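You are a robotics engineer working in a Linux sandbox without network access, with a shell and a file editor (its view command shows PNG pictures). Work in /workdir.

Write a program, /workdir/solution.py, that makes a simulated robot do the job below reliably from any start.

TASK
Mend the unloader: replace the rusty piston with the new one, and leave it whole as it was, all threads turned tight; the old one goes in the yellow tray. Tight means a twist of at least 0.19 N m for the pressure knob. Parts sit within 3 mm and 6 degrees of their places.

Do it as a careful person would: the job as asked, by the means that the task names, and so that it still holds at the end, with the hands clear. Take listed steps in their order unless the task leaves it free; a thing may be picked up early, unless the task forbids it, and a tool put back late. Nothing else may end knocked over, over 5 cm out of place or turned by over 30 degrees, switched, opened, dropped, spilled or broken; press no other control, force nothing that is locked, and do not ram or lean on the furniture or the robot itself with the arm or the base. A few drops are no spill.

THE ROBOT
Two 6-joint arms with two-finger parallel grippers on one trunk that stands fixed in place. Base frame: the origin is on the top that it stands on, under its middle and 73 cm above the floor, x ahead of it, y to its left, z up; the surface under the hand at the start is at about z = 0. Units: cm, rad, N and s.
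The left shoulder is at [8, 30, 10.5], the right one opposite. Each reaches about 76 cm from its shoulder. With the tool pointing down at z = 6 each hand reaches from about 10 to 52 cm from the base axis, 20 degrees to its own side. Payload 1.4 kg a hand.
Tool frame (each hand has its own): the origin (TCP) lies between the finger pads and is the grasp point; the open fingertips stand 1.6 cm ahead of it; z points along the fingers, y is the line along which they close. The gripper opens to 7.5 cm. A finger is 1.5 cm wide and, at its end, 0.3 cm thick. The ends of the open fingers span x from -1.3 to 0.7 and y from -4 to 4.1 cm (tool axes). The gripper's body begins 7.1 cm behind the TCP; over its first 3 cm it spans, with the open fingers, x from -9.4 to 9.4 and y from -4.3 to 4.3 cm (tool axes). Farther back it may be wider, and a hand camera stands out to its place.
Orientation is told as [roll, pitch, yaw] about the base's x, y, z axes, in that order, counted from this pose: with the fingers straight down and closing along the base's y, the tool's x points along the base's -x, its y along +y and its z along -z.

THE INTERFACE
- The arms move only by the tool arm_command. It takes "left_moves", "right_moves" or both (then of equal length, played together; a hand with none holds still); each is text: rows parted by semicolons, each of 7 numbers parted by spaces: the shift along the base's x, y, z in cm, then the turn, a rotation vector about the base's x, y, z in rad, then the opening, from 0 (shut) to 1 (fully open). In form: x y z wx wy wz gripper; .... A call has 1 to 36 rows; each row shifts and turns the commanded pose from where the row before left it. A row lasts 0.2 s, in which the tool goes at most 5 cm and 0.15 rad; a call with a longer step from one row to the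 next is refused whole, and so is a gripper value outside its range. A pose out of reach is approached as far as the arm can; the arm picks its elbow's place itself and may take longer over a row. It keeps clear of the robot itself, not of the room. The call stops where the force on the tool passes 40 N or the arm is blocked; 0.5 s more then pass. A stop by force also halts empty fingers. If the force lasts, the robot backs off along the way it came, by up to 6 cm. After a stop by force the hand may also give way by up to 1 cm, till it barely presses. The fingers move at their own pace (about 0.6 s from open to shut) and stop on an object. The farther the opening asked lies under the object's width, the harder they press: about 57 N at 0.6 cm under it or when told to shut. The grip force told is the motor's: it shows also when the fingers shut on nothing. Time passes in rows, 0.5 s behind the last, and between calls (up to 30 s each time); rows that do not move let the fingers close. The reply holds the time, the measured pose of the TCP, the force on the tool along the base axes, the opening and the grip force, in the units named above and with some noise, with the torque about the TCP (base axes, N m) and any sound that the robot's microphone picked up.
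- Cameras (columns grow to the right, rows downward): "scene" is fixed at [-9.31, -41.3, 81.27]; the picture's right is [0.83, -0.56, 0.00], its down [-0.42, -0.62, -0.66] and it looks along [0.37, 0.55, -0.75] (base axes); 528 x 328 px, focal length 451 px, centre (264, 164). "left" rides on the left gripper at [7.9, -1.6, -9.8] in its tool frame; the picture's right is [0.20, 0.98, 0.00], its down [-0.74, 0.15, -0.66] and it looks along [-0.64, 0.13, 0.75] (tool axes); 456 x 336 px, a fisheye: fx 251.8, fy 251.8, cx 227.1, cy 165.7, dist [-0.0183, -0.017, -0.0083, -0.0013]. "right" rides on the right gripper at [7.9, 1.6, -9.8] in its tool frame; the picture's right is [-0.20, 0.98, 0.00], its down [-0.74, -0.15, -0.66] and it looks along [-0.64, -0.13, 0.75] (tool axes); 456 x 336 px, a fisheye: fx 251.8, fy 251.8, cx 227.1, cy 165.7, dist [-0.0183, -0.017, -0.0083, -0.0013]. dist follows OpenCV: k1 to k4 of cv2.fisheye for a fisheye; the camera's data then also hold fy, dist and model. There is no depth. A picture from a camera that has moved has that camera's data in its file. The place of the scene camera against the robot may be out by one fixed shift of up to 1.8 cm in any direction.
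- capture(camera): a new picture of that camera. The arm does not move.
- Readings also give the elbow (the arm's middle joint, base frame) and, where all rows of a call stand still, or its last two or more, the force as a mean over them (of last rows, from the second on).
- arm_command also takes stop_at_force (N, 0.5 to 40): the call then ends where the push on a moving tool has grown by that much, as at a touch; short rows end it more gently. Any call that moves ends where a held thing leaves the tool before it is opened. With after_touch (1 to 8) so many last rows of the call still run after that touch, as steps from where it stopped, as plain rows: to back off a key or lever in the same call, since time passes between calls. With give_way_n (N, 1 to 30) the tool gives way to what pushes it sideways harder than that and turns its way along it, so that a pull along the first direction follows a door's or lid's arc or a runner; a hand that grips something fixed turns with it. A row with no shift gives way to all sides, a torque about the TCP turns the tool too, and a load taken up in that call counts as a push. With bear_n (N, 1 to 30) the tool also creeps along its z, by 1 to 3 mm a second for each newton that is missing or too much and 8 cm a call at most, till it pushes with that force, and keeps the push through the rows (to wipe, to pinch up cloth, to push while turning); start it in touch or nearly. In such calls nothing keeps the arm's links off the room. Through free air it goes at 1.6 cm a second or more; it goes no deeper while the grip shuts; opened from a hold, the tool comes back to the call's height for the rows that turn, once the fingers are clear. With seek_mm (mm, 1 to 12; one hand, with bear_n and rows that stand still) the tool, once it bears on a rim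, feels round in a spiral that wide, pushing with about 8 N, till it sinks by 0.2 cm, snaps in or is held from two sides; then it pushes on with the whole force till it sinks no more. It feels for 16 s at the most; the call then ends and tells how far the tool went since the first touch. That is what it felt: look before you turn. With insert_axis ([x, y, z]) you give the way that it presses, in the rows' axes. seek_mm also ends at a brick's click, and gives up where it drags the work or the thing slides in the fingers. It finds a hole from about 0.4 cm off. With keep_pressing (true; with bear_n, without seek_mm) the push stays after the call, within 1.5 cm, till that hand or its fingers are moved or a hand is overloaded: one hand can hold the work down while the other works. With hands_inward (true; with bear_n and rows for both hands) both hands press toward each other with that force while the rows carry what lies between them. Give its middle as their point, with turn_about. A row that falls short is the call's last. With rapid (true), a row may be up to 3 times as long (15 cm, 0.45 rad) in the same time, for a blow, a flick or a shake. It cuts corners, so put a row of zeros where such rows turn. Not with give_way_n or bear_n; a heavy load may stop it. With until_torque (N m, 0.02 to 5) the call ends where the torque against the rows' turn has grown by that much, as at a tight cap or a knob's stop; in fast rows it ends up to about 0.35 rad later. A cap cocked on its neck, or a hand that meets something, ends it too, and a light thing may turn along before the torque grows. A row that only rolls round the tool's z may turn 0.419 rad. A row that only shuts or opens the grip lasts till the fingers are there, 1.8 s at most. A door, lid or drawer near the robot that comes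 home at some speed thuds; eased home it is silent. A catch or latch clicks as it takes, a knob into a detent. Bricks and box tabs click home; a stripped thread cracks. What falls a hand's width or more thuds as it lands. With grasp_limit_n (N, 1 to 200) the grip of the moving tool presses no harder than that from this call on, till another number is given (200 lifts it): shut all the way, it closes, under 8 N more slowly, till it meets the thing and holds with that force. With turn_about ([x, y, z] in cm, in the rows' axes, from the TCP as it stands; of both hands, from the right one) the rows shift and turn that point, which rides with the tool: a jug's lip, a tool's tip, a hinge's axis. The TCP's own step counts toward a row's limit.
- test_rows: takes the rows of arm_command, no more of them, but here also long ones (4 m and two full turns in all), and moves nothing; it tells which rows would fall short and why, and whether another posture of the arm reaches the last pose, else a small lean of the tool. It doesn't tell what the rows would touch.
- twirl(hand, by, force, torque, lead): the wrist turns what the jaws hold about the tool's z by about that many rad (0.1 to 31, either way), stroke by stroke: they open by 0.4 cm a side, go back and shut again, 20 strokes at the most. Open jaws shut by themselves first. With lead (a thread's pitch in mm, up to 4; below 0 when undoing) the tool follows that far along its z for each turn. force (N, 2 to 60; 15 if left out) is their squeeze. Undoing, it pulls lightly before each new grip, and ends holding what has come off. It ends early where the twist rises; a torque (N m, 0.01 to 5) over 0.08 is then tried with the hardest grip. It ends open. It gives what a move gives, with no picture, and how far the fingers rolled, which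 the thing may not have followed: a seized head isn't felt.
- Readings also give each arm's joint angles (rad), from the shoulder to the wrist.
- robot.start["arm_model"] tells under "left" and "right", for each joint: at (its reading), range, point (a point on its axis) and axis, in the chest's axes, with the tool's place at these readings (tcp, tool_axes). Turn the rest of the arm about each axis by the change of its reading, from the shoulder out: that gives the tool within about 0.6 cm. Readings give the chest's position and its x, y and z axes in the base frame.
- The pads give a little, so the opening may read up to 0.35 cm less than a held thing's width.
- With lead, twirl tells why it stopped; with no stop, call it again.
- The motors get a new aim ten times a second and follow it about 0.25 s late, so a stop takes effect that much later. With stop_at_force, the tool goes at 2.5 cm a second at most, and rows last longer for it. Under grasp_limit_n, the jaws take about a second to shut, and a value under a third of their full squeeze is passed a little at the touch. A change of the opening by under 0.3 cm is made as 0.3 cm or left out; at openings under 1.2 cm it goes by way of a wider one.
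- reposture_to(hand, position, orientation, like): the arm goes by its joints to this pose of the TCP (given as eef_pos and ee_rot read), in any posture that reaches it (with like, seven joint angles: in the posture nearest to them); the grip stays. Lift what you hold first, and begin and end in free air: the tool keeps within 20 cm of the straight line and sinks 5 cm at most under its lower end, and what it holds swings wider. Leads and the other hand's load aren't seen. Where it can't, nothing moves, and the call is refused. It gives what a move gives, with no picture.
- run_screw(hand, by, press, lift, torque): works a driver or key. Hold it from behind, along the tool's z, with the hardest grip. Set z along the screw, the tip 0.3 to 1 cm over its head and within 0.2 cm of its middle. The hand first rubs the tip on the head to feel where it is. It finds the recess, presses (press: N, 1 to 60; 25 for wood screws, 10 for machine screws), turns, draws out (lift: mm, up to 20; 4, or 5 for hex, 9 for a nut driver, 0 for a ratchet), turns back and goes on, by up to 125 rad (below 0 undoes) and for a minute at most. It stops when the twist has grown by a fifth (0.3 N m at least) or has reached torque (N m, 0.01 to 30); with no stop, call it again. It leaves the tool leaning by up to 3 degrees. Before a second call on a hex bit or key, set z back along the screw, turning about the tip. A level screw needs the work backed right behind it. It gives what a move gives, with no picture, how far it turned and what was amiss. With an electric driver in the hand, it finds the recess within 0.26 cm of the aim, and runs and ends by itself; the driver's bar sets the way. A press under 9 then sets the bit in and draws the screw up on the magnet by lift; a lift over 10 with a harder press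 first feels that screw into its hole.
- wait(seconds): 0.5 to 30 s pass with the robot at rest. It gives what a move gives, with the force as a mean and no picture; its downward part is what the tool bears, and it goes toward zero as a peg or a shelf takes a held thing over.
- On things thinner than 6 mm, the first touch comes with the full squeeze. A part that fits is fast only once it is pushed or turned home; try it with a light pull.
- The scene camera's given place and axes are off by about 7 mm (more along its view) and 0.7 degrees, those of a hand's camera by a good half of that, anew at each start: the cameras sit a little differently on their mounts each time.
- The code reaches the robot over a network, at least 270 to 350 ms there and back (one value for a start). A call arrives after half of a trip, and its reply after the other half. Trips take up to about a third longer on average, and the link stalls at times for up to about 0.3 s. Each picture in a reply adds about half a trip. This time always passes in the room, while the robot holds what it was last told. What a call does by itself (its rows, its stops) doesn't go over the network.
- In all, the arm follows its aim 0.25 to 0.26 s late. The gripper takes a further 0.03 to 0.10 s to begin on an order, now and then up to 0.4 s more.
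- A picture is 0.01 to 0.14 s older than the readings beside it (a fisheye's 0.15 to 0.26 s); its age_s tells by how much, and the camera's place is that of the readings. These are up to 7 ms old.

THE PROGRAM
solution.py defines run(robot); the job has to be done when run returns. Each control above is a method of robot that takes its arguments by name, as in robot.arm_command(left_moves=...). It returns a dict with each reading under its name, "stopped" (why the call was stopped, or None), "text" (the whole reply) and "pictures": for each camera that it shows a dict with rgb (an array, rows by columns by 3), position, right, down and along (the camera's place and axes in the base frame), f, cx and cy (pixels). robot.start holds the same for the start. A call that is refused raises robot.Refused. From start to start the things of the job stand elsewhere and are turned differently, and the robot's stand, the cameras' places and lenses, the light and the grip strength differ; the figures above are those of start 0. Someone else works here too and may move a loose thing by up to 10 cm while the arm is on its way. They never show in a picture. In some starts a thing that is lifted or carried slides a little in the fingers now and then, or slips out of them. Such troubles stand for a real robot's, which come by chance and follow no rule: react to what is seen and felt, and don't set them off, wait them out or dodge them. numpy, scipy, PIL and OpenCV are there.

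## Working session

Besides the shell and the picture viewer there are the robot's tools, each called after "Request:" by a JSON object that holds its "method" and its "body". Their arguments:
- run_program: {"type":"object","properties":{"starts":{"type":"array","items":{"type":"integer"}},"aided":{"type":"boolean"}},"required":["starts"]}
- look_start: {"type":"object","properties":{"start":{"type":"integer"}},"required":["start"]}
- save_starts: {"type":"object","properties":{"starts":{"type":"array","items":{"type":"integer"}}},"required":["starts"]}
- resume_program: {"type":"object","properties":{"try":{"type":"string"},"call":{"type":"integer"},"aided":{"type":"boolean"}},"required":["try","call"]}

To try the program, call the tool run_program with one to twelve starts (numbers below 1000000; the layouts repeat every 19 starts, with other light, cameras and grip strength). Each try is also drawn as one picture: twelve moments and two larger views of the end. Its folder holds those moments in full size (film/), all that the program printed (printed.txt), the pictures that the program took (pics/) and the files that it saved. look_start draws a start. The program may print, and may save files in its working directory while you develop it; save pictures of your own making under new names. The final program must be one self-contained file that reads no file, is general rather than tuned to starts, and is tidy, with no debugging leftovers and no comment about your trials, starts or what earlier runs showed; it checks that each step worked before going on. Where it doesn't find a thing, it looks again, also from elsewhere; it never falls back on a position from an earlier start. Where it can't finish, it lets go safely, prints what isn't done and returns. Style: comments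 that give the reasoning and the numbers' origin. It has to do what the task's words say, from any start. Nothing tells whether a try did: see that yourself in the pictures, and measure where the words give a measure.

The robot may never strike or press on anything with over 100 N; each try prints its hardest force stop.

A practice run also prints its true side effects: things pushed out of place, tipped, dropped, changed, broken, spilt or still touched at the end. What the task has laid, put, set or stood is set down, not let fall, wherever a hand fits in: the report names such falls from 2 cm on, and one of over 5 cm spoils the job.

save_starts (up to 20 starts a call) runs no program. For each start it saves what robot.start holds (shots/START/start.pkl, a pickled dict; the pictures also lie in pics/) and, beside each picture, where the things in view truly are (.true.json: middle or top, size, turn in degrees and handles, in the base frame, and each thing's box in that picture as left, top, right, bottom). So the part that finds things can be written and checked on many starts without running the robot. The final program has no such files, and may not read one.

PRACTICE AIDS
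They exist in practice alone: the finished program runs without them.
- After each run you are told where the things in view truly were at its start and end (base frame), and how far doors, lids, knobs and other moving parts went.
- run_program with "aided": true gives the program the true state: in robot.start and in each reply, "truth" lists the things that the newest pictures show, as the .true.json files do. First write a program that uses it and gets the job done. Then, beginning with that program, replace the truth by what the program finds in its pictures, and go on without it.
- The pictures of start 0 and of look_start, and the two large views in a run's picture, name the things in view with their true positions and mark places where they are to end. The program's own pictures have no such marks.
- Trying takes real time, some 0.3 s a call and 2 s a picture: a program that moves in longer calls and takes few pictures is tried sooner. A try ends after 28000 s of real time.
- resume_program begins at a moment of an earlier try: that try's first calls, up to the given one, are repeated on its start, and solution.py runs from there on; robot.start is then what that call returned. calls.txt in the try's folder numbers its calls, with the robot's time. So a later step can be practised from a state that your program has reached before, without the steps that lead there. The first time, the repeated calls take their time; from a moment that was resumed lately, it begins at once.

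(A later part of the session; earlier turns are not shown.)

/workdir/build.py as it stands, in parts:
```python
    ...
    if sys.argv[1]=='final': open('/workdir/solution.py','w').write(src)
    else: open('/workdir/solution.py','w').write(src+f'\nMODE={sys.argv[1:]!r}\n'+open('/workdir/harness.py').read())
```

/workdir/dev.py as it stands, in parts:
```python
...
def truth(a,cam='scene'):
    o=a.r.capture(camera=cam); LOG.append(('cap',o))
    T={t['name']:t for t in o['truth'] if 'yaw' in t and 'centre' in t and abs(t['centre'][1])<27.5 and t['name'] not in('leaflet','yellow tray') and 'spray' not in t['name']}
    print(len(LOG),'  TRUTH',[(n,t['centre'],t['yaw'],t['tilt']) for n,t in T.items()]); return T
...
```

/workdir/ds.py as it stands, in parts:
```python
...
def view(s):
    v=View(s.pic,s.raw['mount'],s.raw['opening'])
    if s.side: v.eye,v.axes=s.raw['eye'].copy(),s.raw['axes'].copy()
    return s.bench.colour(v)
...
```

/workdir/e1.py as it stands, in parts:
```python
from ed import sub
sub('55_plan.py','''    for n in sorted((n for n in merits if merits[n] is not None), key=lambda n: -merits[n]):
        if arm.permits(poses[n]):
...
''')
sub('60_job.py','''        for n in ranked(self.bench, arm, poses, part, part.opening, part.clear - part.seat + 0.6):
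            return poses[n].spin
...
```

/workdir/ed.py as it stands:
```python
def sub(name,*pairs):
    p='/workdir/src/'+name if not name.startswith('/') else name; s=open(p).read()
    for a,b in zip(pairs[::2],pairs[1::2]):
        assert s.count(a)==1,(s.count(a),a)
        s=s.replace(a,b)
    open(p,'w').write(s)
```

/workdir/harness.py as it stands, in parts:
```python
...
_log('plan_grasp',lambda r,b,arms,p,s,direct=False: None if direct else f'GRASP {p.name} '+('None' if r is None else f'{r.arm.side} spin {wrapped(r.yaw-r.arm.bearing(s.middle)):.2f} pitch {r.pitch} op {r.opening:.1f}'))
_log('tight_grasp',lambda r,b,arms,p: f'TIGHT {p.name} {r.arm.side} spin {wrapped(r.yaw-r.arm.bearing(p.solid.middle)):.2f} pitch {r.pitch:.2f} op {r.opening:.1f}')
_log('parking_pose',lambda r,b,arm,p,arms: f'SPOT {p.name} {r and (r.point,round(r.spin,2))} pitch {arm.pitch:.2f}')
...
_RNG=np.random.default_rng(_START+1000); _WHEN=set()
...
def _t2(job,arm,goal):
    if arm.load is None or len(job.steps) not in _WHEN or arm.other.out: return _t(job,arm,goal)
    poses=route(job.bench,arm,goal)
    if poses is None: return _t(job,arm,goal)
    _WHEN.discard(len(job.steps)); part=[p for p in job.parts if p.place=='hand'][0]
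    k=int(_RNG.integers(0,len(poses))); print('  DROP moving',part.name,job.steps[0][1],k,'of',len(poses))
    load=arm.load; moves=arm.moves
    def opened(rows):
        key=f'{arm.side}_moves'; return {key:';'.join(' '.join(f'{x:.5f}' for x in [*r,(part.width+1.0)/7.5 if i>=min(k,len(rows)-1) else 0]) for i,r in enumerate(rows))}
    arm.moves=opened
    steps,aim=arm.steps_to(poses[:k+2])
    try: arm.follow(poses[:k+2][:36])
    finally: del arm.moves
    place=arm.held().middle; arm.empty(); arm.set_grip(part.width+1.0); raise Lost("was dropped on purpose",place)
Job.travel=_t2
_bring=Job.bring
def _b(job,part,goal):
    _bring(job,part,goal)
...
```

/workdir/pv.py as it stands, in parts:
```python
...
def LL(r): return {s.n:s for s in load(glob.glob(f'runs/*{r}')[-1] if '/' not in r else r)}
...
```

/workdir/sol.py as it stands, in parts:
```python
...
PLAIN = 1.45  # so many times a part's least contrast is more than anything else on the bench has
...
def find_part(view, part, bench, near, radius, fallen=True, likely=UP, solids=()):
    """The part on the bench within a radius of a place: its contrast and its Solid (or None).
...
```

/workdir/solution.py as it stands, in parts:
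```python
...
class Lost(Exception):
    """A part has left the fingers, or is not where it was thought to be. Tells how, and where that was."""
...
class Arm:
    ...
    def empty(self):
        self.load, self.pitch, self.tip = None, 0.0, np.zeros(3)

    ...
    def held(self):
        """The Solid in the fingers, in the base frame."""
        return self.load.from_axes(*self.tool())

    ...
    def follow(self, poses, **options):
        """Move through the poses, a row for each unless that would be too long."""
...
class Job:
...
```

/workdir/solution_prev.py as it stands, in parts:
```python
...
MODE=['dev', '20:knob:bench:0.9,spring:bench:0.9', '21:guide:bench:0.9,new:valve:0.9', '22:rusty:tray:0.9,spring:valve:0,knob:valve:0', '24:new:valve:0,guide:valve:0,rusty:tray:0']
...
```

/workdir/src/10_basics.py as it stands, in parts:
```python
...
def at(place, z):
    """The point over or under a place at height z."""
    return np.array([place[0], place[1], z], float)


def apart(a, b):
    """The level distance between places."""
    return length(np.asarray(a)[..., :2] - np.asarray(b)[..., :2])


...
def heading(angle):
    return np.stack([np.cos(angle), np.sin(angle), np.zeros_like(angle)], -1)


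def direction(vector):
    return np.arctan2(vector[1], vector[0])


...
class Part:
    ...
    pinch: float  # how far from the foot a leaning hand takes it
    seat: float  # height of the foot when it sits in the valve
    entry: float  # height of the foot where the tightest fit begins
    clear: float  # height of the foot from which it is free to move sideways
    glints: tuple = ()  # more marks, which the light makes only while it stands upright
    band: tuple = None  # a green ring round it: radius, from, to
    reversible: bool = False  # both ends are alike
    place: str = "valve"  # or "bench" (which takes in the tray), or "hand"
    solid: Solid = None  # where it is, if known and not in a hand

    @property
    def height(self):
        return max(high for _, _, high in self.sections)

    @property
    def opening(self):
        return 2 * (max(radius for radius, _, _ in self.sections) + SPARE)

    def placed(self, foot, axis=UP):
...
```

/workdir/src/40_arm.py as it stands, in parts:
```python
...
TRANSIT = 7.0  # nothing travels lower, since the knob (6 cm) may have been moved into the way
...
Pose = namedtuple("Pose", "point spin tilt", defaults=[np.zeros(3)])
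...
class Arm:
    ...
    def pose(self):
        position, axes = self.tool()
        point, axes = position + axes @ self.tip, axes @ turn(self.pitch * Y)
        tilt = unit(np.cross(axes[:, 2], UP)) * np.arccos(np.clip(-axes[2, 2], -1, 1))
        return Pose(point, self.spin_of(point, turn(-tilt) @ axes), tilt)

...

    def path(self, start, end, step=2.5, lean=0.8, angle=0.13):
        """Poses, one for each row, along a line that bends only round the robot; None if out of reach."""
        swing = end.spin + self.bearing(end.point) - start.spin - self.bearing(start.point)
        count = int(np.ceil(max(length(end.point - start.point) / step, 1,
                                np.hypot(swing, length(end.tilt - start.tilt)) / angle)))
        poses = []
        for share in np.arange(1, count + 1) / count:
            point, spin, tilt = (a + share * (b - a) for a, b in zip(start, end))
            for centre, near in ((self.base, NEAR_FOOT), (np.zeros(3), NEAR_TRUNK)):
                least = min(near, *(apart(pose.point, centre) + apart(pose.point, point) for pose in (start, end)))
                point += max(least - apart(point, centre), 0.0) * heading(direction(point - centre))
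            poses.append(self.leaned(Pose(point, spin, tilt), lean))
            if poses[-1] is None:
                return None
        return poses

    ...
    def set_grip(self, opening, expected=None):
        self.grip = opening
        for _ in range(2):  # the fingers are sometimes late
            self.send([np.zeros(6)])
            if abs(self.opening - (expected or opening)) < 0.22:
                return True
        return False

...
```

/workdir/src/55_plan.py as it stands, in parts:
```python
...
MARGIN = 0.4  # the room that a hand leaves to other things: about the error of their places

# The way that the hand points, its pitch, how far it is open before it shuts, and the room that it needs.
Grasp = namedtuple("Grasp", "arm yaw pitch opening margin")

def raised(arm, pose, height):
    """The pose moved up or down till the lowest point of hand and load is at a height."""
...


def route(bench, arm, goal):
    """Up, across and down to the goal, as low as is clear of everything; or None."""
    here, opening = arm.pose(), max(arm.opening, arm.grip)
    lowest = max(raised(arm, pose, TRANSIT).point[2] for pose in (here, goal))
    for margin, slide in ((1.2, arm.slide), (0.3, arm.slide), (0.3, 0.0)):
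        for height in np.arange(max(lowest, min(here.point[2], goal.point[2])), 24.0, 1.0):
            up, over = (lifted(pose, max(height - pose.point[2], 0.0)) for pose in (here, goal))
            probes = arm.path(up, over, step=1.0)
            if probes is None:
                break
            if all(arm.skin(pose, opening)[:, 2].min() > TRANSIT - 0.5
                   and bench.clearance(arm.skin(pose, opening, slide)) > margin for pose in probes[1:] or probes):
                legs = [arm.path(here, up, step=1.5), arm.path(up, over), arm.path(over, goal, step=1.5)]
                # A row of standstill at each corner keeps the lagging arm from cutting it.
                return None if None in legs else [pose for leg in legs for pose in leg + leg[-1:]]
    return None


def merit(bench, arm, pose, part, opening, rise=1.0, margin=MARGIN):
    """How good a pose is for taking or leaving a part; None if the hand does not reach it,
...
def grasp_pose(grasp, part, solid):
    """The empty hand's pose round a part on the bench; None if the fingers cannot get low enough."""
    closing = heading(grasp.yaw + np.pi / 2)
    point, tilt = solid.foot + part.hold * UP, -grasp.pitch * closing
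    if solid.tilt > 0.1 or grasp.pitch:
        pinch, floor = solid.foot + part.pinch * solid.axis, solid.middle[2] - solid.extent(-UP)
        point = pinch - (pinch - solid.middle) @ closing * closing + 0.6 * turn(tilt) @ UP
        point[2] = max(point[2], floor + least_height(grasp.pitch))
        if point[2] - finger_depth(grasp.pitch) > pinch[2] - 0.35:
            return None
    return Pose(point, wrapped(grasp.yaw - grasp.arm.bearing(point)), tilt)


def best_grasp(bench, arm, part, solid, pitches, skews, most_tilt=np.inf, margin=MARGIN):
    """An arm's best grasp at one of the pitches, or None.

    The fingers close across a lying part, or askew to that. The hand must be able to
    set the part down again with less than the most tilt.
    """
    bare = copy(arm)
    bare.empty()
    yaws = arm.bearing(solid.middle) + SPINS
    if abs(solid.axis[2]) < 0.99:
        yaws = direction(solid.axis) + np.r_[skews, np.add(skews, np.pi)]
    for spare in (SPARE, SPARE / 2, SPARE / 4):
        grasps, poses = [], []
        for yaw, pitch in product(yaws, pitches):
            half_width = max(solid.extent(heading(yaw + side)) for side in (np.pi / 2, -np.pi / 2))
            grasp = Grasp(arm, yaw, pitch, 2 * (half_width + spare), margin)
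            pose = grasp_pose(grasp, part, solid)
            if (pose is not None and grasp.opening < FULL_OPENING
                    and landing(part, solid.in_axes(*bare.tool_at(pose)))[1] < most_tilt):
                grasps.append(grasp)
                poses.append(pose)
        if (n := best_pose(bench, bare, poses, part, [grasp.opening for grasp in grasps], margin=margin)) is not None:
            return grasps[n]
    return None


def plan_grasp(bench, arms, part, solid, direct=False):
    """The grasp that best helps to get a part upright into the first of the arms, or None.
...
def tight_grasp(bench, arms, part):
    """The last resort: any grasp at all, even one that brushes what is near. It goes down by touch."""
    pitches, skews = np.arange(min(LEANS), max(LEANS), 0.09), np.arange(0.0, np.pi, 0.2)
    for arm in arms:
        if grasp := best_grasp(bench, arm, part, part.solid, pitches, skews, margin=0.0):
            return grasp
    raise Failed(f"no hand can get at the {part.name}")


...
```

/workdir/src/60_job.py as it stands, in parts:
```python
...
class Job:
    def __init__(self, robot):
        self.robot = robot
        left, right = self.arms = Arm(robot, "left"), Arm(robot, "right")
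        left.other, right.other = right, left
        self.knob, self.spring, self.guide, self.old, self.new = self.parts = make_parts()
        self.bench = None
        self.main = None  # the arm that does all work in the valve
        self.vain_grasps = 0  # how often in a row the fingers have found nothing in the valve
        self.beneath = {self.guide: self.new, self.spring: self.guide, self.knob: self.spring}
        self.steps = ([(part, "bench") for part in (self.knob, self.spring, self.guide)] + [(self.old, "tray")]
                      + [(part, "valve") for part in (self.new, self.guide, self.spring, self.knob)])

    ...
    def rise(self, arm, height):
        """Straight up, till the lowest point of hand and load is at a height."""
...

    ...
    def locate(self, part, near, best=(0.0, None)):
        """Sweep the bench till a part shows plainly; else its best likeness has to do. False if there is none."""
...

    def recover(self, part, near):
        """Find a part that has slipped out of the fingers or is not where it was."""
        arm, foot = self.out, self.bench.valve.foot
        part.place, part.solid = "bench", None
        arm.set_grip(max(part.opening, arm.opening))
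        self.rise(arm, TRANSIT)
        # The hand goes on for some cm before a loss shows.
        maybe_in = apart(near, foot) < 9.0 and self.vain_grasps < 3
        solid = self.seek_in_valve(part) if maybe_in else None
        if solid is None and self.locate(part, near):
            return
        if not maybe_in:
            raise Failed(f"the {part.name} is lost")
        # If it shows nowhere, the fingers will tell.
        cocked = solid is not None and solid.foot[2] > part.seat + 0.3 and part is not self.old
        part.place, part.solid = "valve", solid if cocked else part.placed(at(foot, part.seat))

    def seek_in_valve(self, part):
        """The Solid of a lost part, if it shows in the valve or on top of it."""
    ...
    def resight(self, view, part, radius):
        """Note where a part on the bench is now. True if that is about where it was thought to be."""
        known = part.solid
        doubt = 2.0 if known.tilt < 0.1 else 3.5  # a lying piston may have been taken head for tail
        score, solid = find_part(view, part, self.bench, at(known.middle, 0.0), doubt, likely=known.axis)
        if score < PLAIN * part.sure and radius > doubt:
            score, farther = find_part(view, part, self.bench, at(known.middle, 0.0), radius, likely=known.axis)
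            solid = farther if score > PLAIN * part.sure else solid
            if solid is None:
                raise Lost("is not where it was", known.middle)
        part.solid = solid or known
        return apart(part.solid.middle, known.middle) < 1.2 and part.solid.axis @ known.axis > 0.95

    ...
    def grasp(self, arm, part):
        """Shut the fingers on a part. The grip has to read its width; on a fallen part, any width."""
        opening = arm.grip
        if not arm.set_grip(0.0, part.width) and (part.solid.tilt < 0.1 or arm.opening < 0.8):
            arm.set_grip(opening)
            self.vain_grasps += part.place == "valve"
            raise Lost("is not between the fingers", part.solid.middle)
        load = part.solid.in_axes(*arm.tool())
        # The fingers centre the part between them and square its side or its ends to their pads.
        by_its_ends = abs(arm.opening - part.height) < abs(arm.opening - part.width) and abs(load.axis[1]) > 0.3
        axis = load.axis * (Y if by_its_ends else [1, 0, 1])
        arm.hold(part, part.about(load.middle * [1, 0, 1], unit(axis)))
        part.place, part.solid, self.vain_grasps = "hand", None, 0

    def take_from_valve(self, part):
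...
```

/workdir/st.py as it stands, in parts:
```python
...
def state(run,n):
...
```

```bash
cd /workdir && for r in 041_start141 041_start150 045_start211 047_start216; do echo "== $r"; grep "BENCH" runs/$r/out.txt | cut -c1-60; L=$(grep -n "slipped out" runs/$r/out.txt | head -1 | cut -d: -f1); sed -n "$((L-7)),$((L+14))p" runs/$r/out.txt | grep -v "VALVEFIX" | cut -c1-150; done
```

```text
== 041_start141
  BENCH valve [30.23 -2.08  0.  ] 0.0 main left leaflet [42.
   #337 t479.5 r n1 [32.61, -14.26, 4.97] [-0.047, -0.014, 1.437] F[-1.0, -1.1, -0.5] Tz0.02 op1.06  
   #338 t480.9 r n3 [32.7, -14.18, 7.46] [-0.047, -0.014, 1.435] F[0.3, -0.3, -2.1] Tz-0.03 op1.06  
  HELD new piston #339 true-believed (tool axes) [ 0.    0.1  -0.05] tilt 0 believed 0.2
> insert right new piston #339 t480.9
> park right new piston #339 t480.9
  SPOT new piston (array([ 33.23, -13.84,   0.  ]), np.float64(0.9)) pitch 0.01
   #346 t485.0 r n9 [32.68, -14.29, 11.17] [-0.044, -0.012, 1.435] F[1.5, 0.7, -0.1] Tz0.02 op0.0 !! stopped in row 4 (right hand): the held thing lef
The new piston has slipped out of the fingers.
> recover new piston #346 t485.0
   #347 t486.2 r n1 [32.67, -14.27, 11.16] [-0.044, -0.012, 1.437] F[0.5, -0.7, -1.1] Tz0.0 op4.34  
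> locate new piston #347 t486.2
   #349 t492.9 r n23 [35.49, -15.39, 12.11] [0.023, -0.033, -0.819] F[1.1, 0.3, -0.6] Tz-0.01 op7.5  
  FOUND new piston #350 r28.0 0.62 (array([ 29.57, -13.07,   0.67]), 95)
  PART new piston #350 [-0.09 -0.32  0.13] tilt 96 believed 95 same at [ 29.57 -13.07   0.67]
  GRASP new piston right spin -0.39 pitch 0.0 op 5.9
> take_from_bench new piston #351 t492.9
   #352 t502.7 r n14 [28.03, -13.87, 9.25] [-0.009, -0.037, 0.23] F[0.7, 0.6, -0.1] Tz0.0 op5.91  
  FOUND new piston #353 r3.5 0.65 (array([ 29.36, -13.29,   0.61]), 95)
  PART new piston #353 [ 0.11 -0.1   0.19] tilt 96 believed 95 same at [ 29.36 -13.29   0.61]
   #354 t506.6 r n8 [27.8, -13.97, 4.71] [-0.007, -0.049, 0.234] F[1.1, 0.1, 0.3] Tz-0.02 op5.91  
  FOUND new piston #355 r3.5 0.65 (array([ 29.2 , -13.26,   0.75]), 95)
  PART new piston #355 [ 0.28 -0.13  0.06] tilt 96 believed 95 same at [ 29.2  -13.26   0.75]
== 041_start150
  BENCH valve [29.49 -3.14  0.  ] -0.02 main right leaflet [
  FOUND new piston #176 r2.0 0.50 (array([24.92, -9.3 ,  2.04]), 0)
  PART new piston #176 [ 0.07 -0.04  0.11] tilt 0 believed 0 same at [24.92 -9.3   2.04]
   #177 t300.6 r n1 [24.81, -9.38, 4.59] [0.023, 0.002, 0.761] F[0.7, 1.2, 1.4] Tz0.04 op1.05  
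   #178 t302.1 r n3 [24.76, -9.37, 6.96] [0.023, 0.009, 0.763] F[-2.5, -2.2, -1.1] Tz0.0 op1.05  
  HELD new piston #179 true-believed (tool axes) [-0.11 -0.08 -0.14] tilt 1 believed 0.4
> insert right new piston #179 t302.1
   #181 t304.9 r n13 [24.8, -9.4, 13.29] [0.023, 0.019, 0.763] F[-1.6, -1.1, -1.8] Tz0.0 op0.0 !! stopped in row 6 (right hand): the held thing left t
The new piston has slipped out of the fingers.
> recover new piston #181 t304.9
   #182 t306.3 r n1 [24.77, -9.37, 13.24] [0.023, 0.019, 0.763] F[0.7, -0.1, -0.4] Tz-0.04 op4.39  
> locate new piston #182 t306.3
   #184 t310.1 r n6 [23.31, -9.53, 12.05] [0.024, 0.005, 0.798] F[1.0, 1.0, -0.5] Tz0.02 op7.48  
  FOUND new piston #185 r28.0 0.66 (array([22.15, -6.99,  0.55]), 95)
  PART new piston #185 [0.27 0.02 0.25] tilt 96 believed 95 same at [22.15 -6.99  0.55]
  GRASP new piston right spin 1.46 pitch 0.7 op 4.4
> take_from_bench new piston #186 t310.1
   #187 t323.8 r n17 [21.51, -7.25, 9.06] [0.009, -0.021, 2.347] F[0.9, 0.1, -0.3] Tz-0.02 op4.39  
  FOUND new piston #188 r3.5 0.68 (array([22.37, -6.84,  0.54]), 95)
  PART new piston #188 [ 0.05 -0.13  0.27] tilt 96 believed 95 same at [22.37 -6.84  0.54]
  FOUND knob #188 r6.0 0.99 (array([19.09, -3.14,  2.99]), 0)
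   #189 t329.1 r n13 [21.8, -6.87, 4.72] [0.051, -0.712, 2.334] F[0.2, 0.3, 0.7] Tz0.0 op4.39  
   #190 t330.6 r n3 [21.82, -6.86, 2.45] [0.051, -0.712, 2.334] F[0.7, -0.4, 1.0] Tz0.02 op4.39  
== 045_start211
  BENCH valve [34.34  7.04  0.  ] 0.01 main left leaflet [47
   #94 t196.9 l n33 [34.6, 7.23, 13.59] [0.009, -0.018, -2.311] F[0.3, -0.9, 0.8] Tz0.01 op7.11  
> unscrew left #95 t196.9
   #96 t199.6 l n6 [34.49, 7.06, 7.64] [0.019, -0.01, -2.667] F[1.4, -1.0, 1.5] Tz0.02 op7.11  
   #97 t200.7 l n1 [34.5, 7.32, 7.64] [0.017, -0.012, -2.665] F[0.7, -1.3, 0.0] Tz0.01 op7.11  
   #98 t202.6 l n1 [34.53, 7.28, 7.7] [0.023, -0.011, -2.669] F[-1.3, -0.2, -0.3] Tz0.07 op4.39  
   #99 t205.4 l n17 [35.99, 3.41, 7.97] [-0.031, -0.183, -0.983] F[0.0, -0.1, -0.6] Tz-0.02 op0.0 !! stopped in row 8 (left hand): the held thing left
The knob has slipped out of the fingers.
> recover knob #99 t205.4
   #100 t206.8 l n1 [35.75, 3.97, 7.9] [-0.023, -0.159, -0.988] F[0.4, -1.1, 0.4] Tz0.02 op7.04  
   #101 t208.1 l n2 [35.38, 4.76, 8.75] [-0.019, -0.126, -0.99] F[-0.1, 0.6, -1.0] Tz0.0 op7.04  
> locate knob #101 t208.1
   #103 t214.6 l n20 [34.68, 1.33, 12.88] [-0.021, 0.031, 0.564] F[3.2, -0.6, 4.9] Tz-0.04 op7.51  
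  FOUND knob #104 r28.0 0.55 None
   #106 t226.4 l n13 [34.86, 19.9, 12.29] [-0.009, 0.039, 1.012] F[1.8, -0.7, 0.3] Tz0.0 op7.51  
  FOUND knob #107 r28.0 0.55 None
   #109 t240.2 l n32 [22.12, -4.61, 12.34] [0.019, 0.004, -2.367] F[1.3, -4.1, 1.7] Tz0.06 op7.51  
  FOUND knob #110 r28.0 0.55 None
   #112 t252.3 l n18 [40.09, -4.91, 12.62] [-0.032, -0.393, -0.733] F[0.2, -0.3, -0.2] Tz0.0 op7.51  
  FOUND knob #113 r28.0 0.55 None
   #115 t261.5 l n15 [28.11, 13.89, 12.12] [0.015, 0.007, -1.877] F[1.2, -1.2, -0.1] Tz0.06 op7.51  
  FOUND knob #116 r28.0 0.57 (array([37.04,  0.09,  2.27]), 90)
== 047_start216
  BENCH valve [29.66 12.18  0.  ] 0.0 main left leaflet [47.
   #182 t315.8 l n3 [29.66, 12.12, 7.89] [-0.037, 0.023, -0.686] F[0.3, -0.3, 1.5] Tz-0.01 op4.39  
   #183 t316.9 l n1 [29.5, 12.32, 7.47] [-0.037, 0.025, -0.686] F[2.9, -4.1, 1.5] Tz0.04 op4.39  
   #184 t317.9 l n1 [29.45, 12.35, 7.55] [-0.036, 0.028, -0.686] F[-0.1, 0.3, 0.2] Tz0.02 op4.39  
   #185 t319.0 l n1 [29.62, 12.32, 7.71] [-0.037, 0.014, -0.695] F[-1.8, 1.3, -1.1] Tz-0.02 op4.39  
   #187 t320.7 l n1 [29.67, 12.33, 7.73] [-0.039, 0.012, -0.693] F[0.2, 0.9, -0.3] Tz0.03 op1.06  
   #188 t323.7 l n7 [29.75, 12.29, 11.08] [-0.039, 0.012, -0.701] F[-0.7, 0.2, -0.8] Tz-0.03 op0.0 !! stopped in row 7 (left hand): the held thing lef
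The rusty piston has slipped out of the fingers.
> recover rusty piston #188 t323.7
   #189 t325.1 l n1 [29.74, 12.28, 11.08] [-0.038, 0.012, -0.7] F[-0.8, 0.3, -0.2] Tz0.02 op4.41  
> seek_in_valve rusty piston #189 t325.1
   #191 t327.5 l n6 [29.65, 12.48, 12.1] [-0.039, 0.016, -0.705] F[0.7, 0.7, 0.3] Tz0.0 op4.41  
  INVALVE rusty piston #192 0.45 [-0.3   0.15  5.6 ]
> take_from_valve rusty piston #192 t327.5
   #194 t330.6 l n6 [29.64, 12.43, 10.15] [-0.038, 0.014, -0.693] F[-0.6, -0.9, -0.4] Tz0.03 op4.41  
   #196 t332.6 l n3 [29.63, 12.43, 7.66] [-0.038, 0.01, -0.691] F[1.0, -0.4, 1.3] Tz-0.01 op4.41  
   #197 t333.6 l n1 [29.5, 12.41, 7.47] [-0.035, 0.032, -0.682] F[-1.0, 0.5, -0.4] Tz0.01 op4.41  
   #198 t334.6 l n1 [29.58, 12.37, 7.46] [-0.036, 0.026, -0.689] F[0.5, -0.1, -1.0] Tz0.05 op4.41  
   #200 t336.2 l n1 [29.6, 12.19, 7.67] [-0.037, 0.016, -0.69] F[-2.1, 2.8, -0.2] Tz-0.02 op4.41  
```

```bash
cd /workdir && python - <<'E'
from ed import sub
sub('40_arm.py','''                least = min(near, *(apart(pose.point, centre) + apart(pose.point, point) for pose in (start, end)))
''','''                least = min(apart(start.point, centre), apart(end.point, centre), near)
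''',
'''    def path(self, start, end, step=2.5, lean=0.8, angle=0.13):
        """Poses, one for each row, along a line that bends only round the robot; None if out of reach."""
''','''    def path(self, start, end, step=2.5, lean=0.8, angle=0.13, bow=0.0):
        """Poses, one for each row, along a line that bends only round the robot; None if out of reach.

        With a bow, its middle lies that much farther from the trunk.
        """
''',
'''            point, spin, tilt = (a + share * (b - a) for a, b in zip(start, end))
''','''            point, spin, tilt = (a + share * (b - a) for a, b in zip(start, end))
            point += bow * np.sin(np.pi * share) * heading(direction(point))
''')
sub('55_plan.py','''    for margin, slide in ((1.2, arm.slide), (0.3, arm.slide), (0.3, 0.0)):
''','''    # A leaning hand's wrist may come too near the trunk, and a hand far out too near the leaflet.
    for bow, (margin, slide) in product((0.0, 6.0, -6.0), ((1.2, arm.slide), (0.3, arm.slide), (0.3, 0.0))):
''','arm.path(up, over, step=1.0)','arm.path(up, over, step=1.0, bow=bow)',
'''arm.path(up, over), arm.path(over, goal, step=1.5)]''','''arm.path(up, over, bow=bow), arm.path(over, goal, step=1.5)]''',
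'''# The way that the hand points, its pitch, how far it is open before it shuts, and the room that it needs.
Grasp = namedtuple("Grasp", "arm yaw pitch opening margin")''',
'''# The way that the hand points, its pitch, how far from the part's foot it pinches, how far it is
# open before it shuts, and the room that it needs.
Grasp = namedtuple("Grasp", "arm yaw pitch pinch opening margin")''',
'solid.foot + part.pinch * solid.axis','solid.foot + grasp.pinch * solid.axis',
'''def best_grasp(bench, arm, part, solid, pitches, skews, most_tilt=np.inf, margin=MARGIN):''',
'''def best_grasp(bench, arm, part, solid, pitches, skews, most_tilt=np.inf, pinch=None, margin=MARGIN):''',
'Grasp(arm, yaw, pitch, 2 * (half_width + spare), margin)','Grasp(arm, yaw, pitch, pinch or part.pinch, 2 * (half_width + spare), margin)',
'''    """The last resort: any grasp at all, even one that brushes what is near. It goes down by touch."""
''','''    """The last resort: any grasp at all, even near the part's foot, even one that brushes what is near."""
''',
'''    for arm in arms:
        if grasp := best_grasp(bench, arm, part, part.solid, pitches, skews, margin=0.0):
''','''    for margin, pinch, arm in product((MARGIN, 0.0), (part.pinch, 0.6), arms):
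        if grasp := best_grasp(bench, arm, part, part.solid, pitches, skews, pinch=pinch, margin=margin):
''')
sub('10_basics.py','''    solid: Solid = None  # where it is, if known and not in a hand
''','''    solid: Solid = None  # where it is, if known and not in a hand
    elusive: bool = False  # it shows only from afar, as when it leans on something
''')
sub('60_job.py','''        self.vain_grasps = 0  # how often in a row the fingers have found nothing in the valve
''','''        self.losses = 0  # how often a part has gone missing since the last good grasp
''',
'''        part.place, part.solid = "bench", None
        arm.set_grip(max(part.opening, arm.opening))
        self.rise(arm, TRANSIT)
        # The hand goes on for some cm before a loss shows.
        maybe_in = apart(near, foot) < 9.0 and self.vain_grasps < 3
        solid = self.seek_in_valve(part) if maybe_in else None
        if solid is None and self.locate(part, near):
            return
''','''        part.place, part.solid, self.losses = "bench", None, self.losses + 1
        arm.set_grip(max(part.opening, arm.opening))
        self.rise(arm, TRANSIT)
        # The hand goes on for some cm before a loss shows.
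        maybe_in = apart(near, foot) < 9.0 and self.losses < 5
        solid = self.seek_in_valve(part) if maybe_in else None
        if solid is None and self.losses < 9 and self.locate(part, near):
            part.elusive = self.losses > 1 and apart(part.solid.middle, near) < 1.5
            return
''',
'''        if score < PLAIN * part.sure and radius > doubt:
''','''        if score < PLAIN * part.sure and part.elusive:
            return True
        if score < PLAIN * part.sure and radius > doubt:
''',
'''            self.vain_grasps += part.place == "valve"
''','',
'''        part.place, part.solid, self.vain_grasps = "hand", None, 0
''','''        part.place, part.solid, part.elusive, self.losses = "hand", None, False, 0
''')
E
python build.py; cat > t91.py <<'E'
from st import *
import time
D=LL('047_start217'); n=max(D); s,arms=state('047_start217',n); a=arms[0]
goal=Pose(at(a.base+[15,3,0],16.),0.); t=time.time()
r=route(s.bench,a,goal); print(r and np.array([p.point for p in r])[::3],time.time()-t)
for run,n,name,near in (('047_start220',189,'new piston',[36.06,7.74,0]),('045_start207',377,'guide',None),('045_start214',225,'new piston',None)):
    s,arms=state(run,n); part=s.parts[name]; v=view(s)
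    sc,so=find_part(v,part,s.bench,np.array(near) if near else at(part.solid.middle,0),3.5); part.solid=so; t=time.time()
    print(run,so.middle,so.axis,s.truth[name][:2],plan_grasp(s.bench,arms,part,so))
    try:
        g=tight_grasp(s.bench,arms,part); p=grasp_pose(g,part,so); print(g.arm.side,g[1:],p,merit(s.bench,g.arm,p,part,g.opening,margin=0),route(s.bench,g.arm,raised(g.arm,p,7.5)) is not None,time.time()-t)
    except Failed as e: print(e)
E
python t91.py
```

```text
[[12.95 -6.56  8.87]
 [15.33 -3.32  9.52]
 [18.65  3.07 10.49]
 [20.77 10.25 11.46]
 [21.71 16.92 12.43]
 [21.87 22.54 13.41]
 [21.62 27.1  14.38]
 [21.28 30.82 15.35]
 [21.   33.02 16.  ]] 5.196703910827637
047_start220 [36.06  7.74  0.78] [ 0.95 -0.31 -0.09] (array([35.97,  7.81,  0.8 ]), 96) None
left (np.float64(0.28302759145182077), np.float64(0.5099999999999997), 0.6, np.float64(6.490116260921065), 0.4) Pose(point=array([34.55,  7.31,  1.8 ]), spin=np.float64(0.9543831415995152), tilt=array([ 0.14, -0.49, -0.  ])) -0.48565238974859654 True 8.73246955871582
045_start207 [ 45.89 -15.21   1.21] [-0.39  0.7   0.6 ] (array([ 45.93, -15.17,   1.3 ]), 50) None
right (np.float64(6.2242871603540815), np.float64(0.5999999999999995), 1.2, np.float64(5.5940604746776685), 0.4) Pose(point=array([ 45.46, -15.19,   1.83]), spin=np.float64(-0.4174175394317672), tilt=array([-0.04, -0.6 , -0.  ])) 0.034026300902032486 True 7.0153303146362305
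045_start214 [26.78 27.56  0.36] [ 0.87  0.49 -0.09] (array([26.99, 27.31,  0.8 ]), 96) Grasp(arm=<sol.Arm object at 0x7f8e58320410>, yaw=np.float64(-0.29069312951386617), pitch=0.7, pinch=3.1, opening=np.float64(6.917710947690894), margin=0.4)
left (np.float64(6.250899524075926), np.float64(0.5099999999999997), 3.1, np.float64(6.3352935659010345), 0.4) Pose(point=array([27.3 , 27.54,  1.38]), spin=np.float64(0.08307701074872398), tilt=array([-0.02, -0.51, -0.  ])) 0.08817499765401436 True 1.7611675262451172
```

```bash
cd /workdir && python - <<'E'
s=open('harness.py').read()
s=s.replace("""    k=int(_RNG.integers(0,len(poses))); print""","""    k=int(_RNG.integers(0,min(len(poses),7) if 'EARLY' in MODE else len(poses))); print""")
s=s.replace("""_bring=Job.bring
def _b(""","""_straight=Job.straight
def _s2(job,arm,goal,step=1.0):
    if 'EARLY' in MODE and arm.load is not None and len(job.steps) in _WHEN and len(job.steps)>4 and step==.5 and _RNG.random()<.5:
        _WHEN.discard(len(job.steps)); part=[p for p in job.parts if p.place=='hand'][0]
        poses=arm.path(arm.pose(),goal,step); k=int(_RNG.integers(len(poses)//2,len(poses))); print('  DROP lifting',part.name,k,'of',len(poses))
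        def opened(rows):
            return {f'{arm.side}_moves':';'.join(' '.join(f'{x:.5f}' for x in [*r,(part.width+1.0)/7.5 if i>=min(k,len(rows)-1) else 0]) for i,r in enumerate(rows))}
        arm.moves=opened
        try: arm.follow(poses[:k+2])
        finally: del arm.moves
        place=arm.held().middle; arm.empty(); arm.set_grip(part.width+1.0); raise Lost("was dropped on purpose",place)
    _straight(job,arm,goal,step)
Job.straight=_s2
_bring=Job.bring
def _b(""")
s=s.replace("""f'TIGHT {p.name} {r.arm.side} spin""","""f'TIGHT {p.name} pinch {r.pinch} margin {r.margin} {r.arm.side} spin""")
open('harness.py','w').write(s)
E
cat build.py; python build.py dev RANDOM=2 EARLY && grep -n "^MODE" solution.py
```

```text
import glob,sys
src=''.join(open(f).read() for f in sorted(glob.glob('/workdir/src/*.py')))
open('/workdir/sol.py','w').write(src)
if len(sys.argv)>1:
    if sys.argv[1]=='final': open('/workdir/solution.py','w').write(src)
    else: open('/workdir/solution.py','w').write(src+f'\nMODE={sys.argv[1:]!r}\n'+open('/workdir/harness.py').read())
2106:MODE=['dev', 'RANDOM=2', 'EARLY']
```

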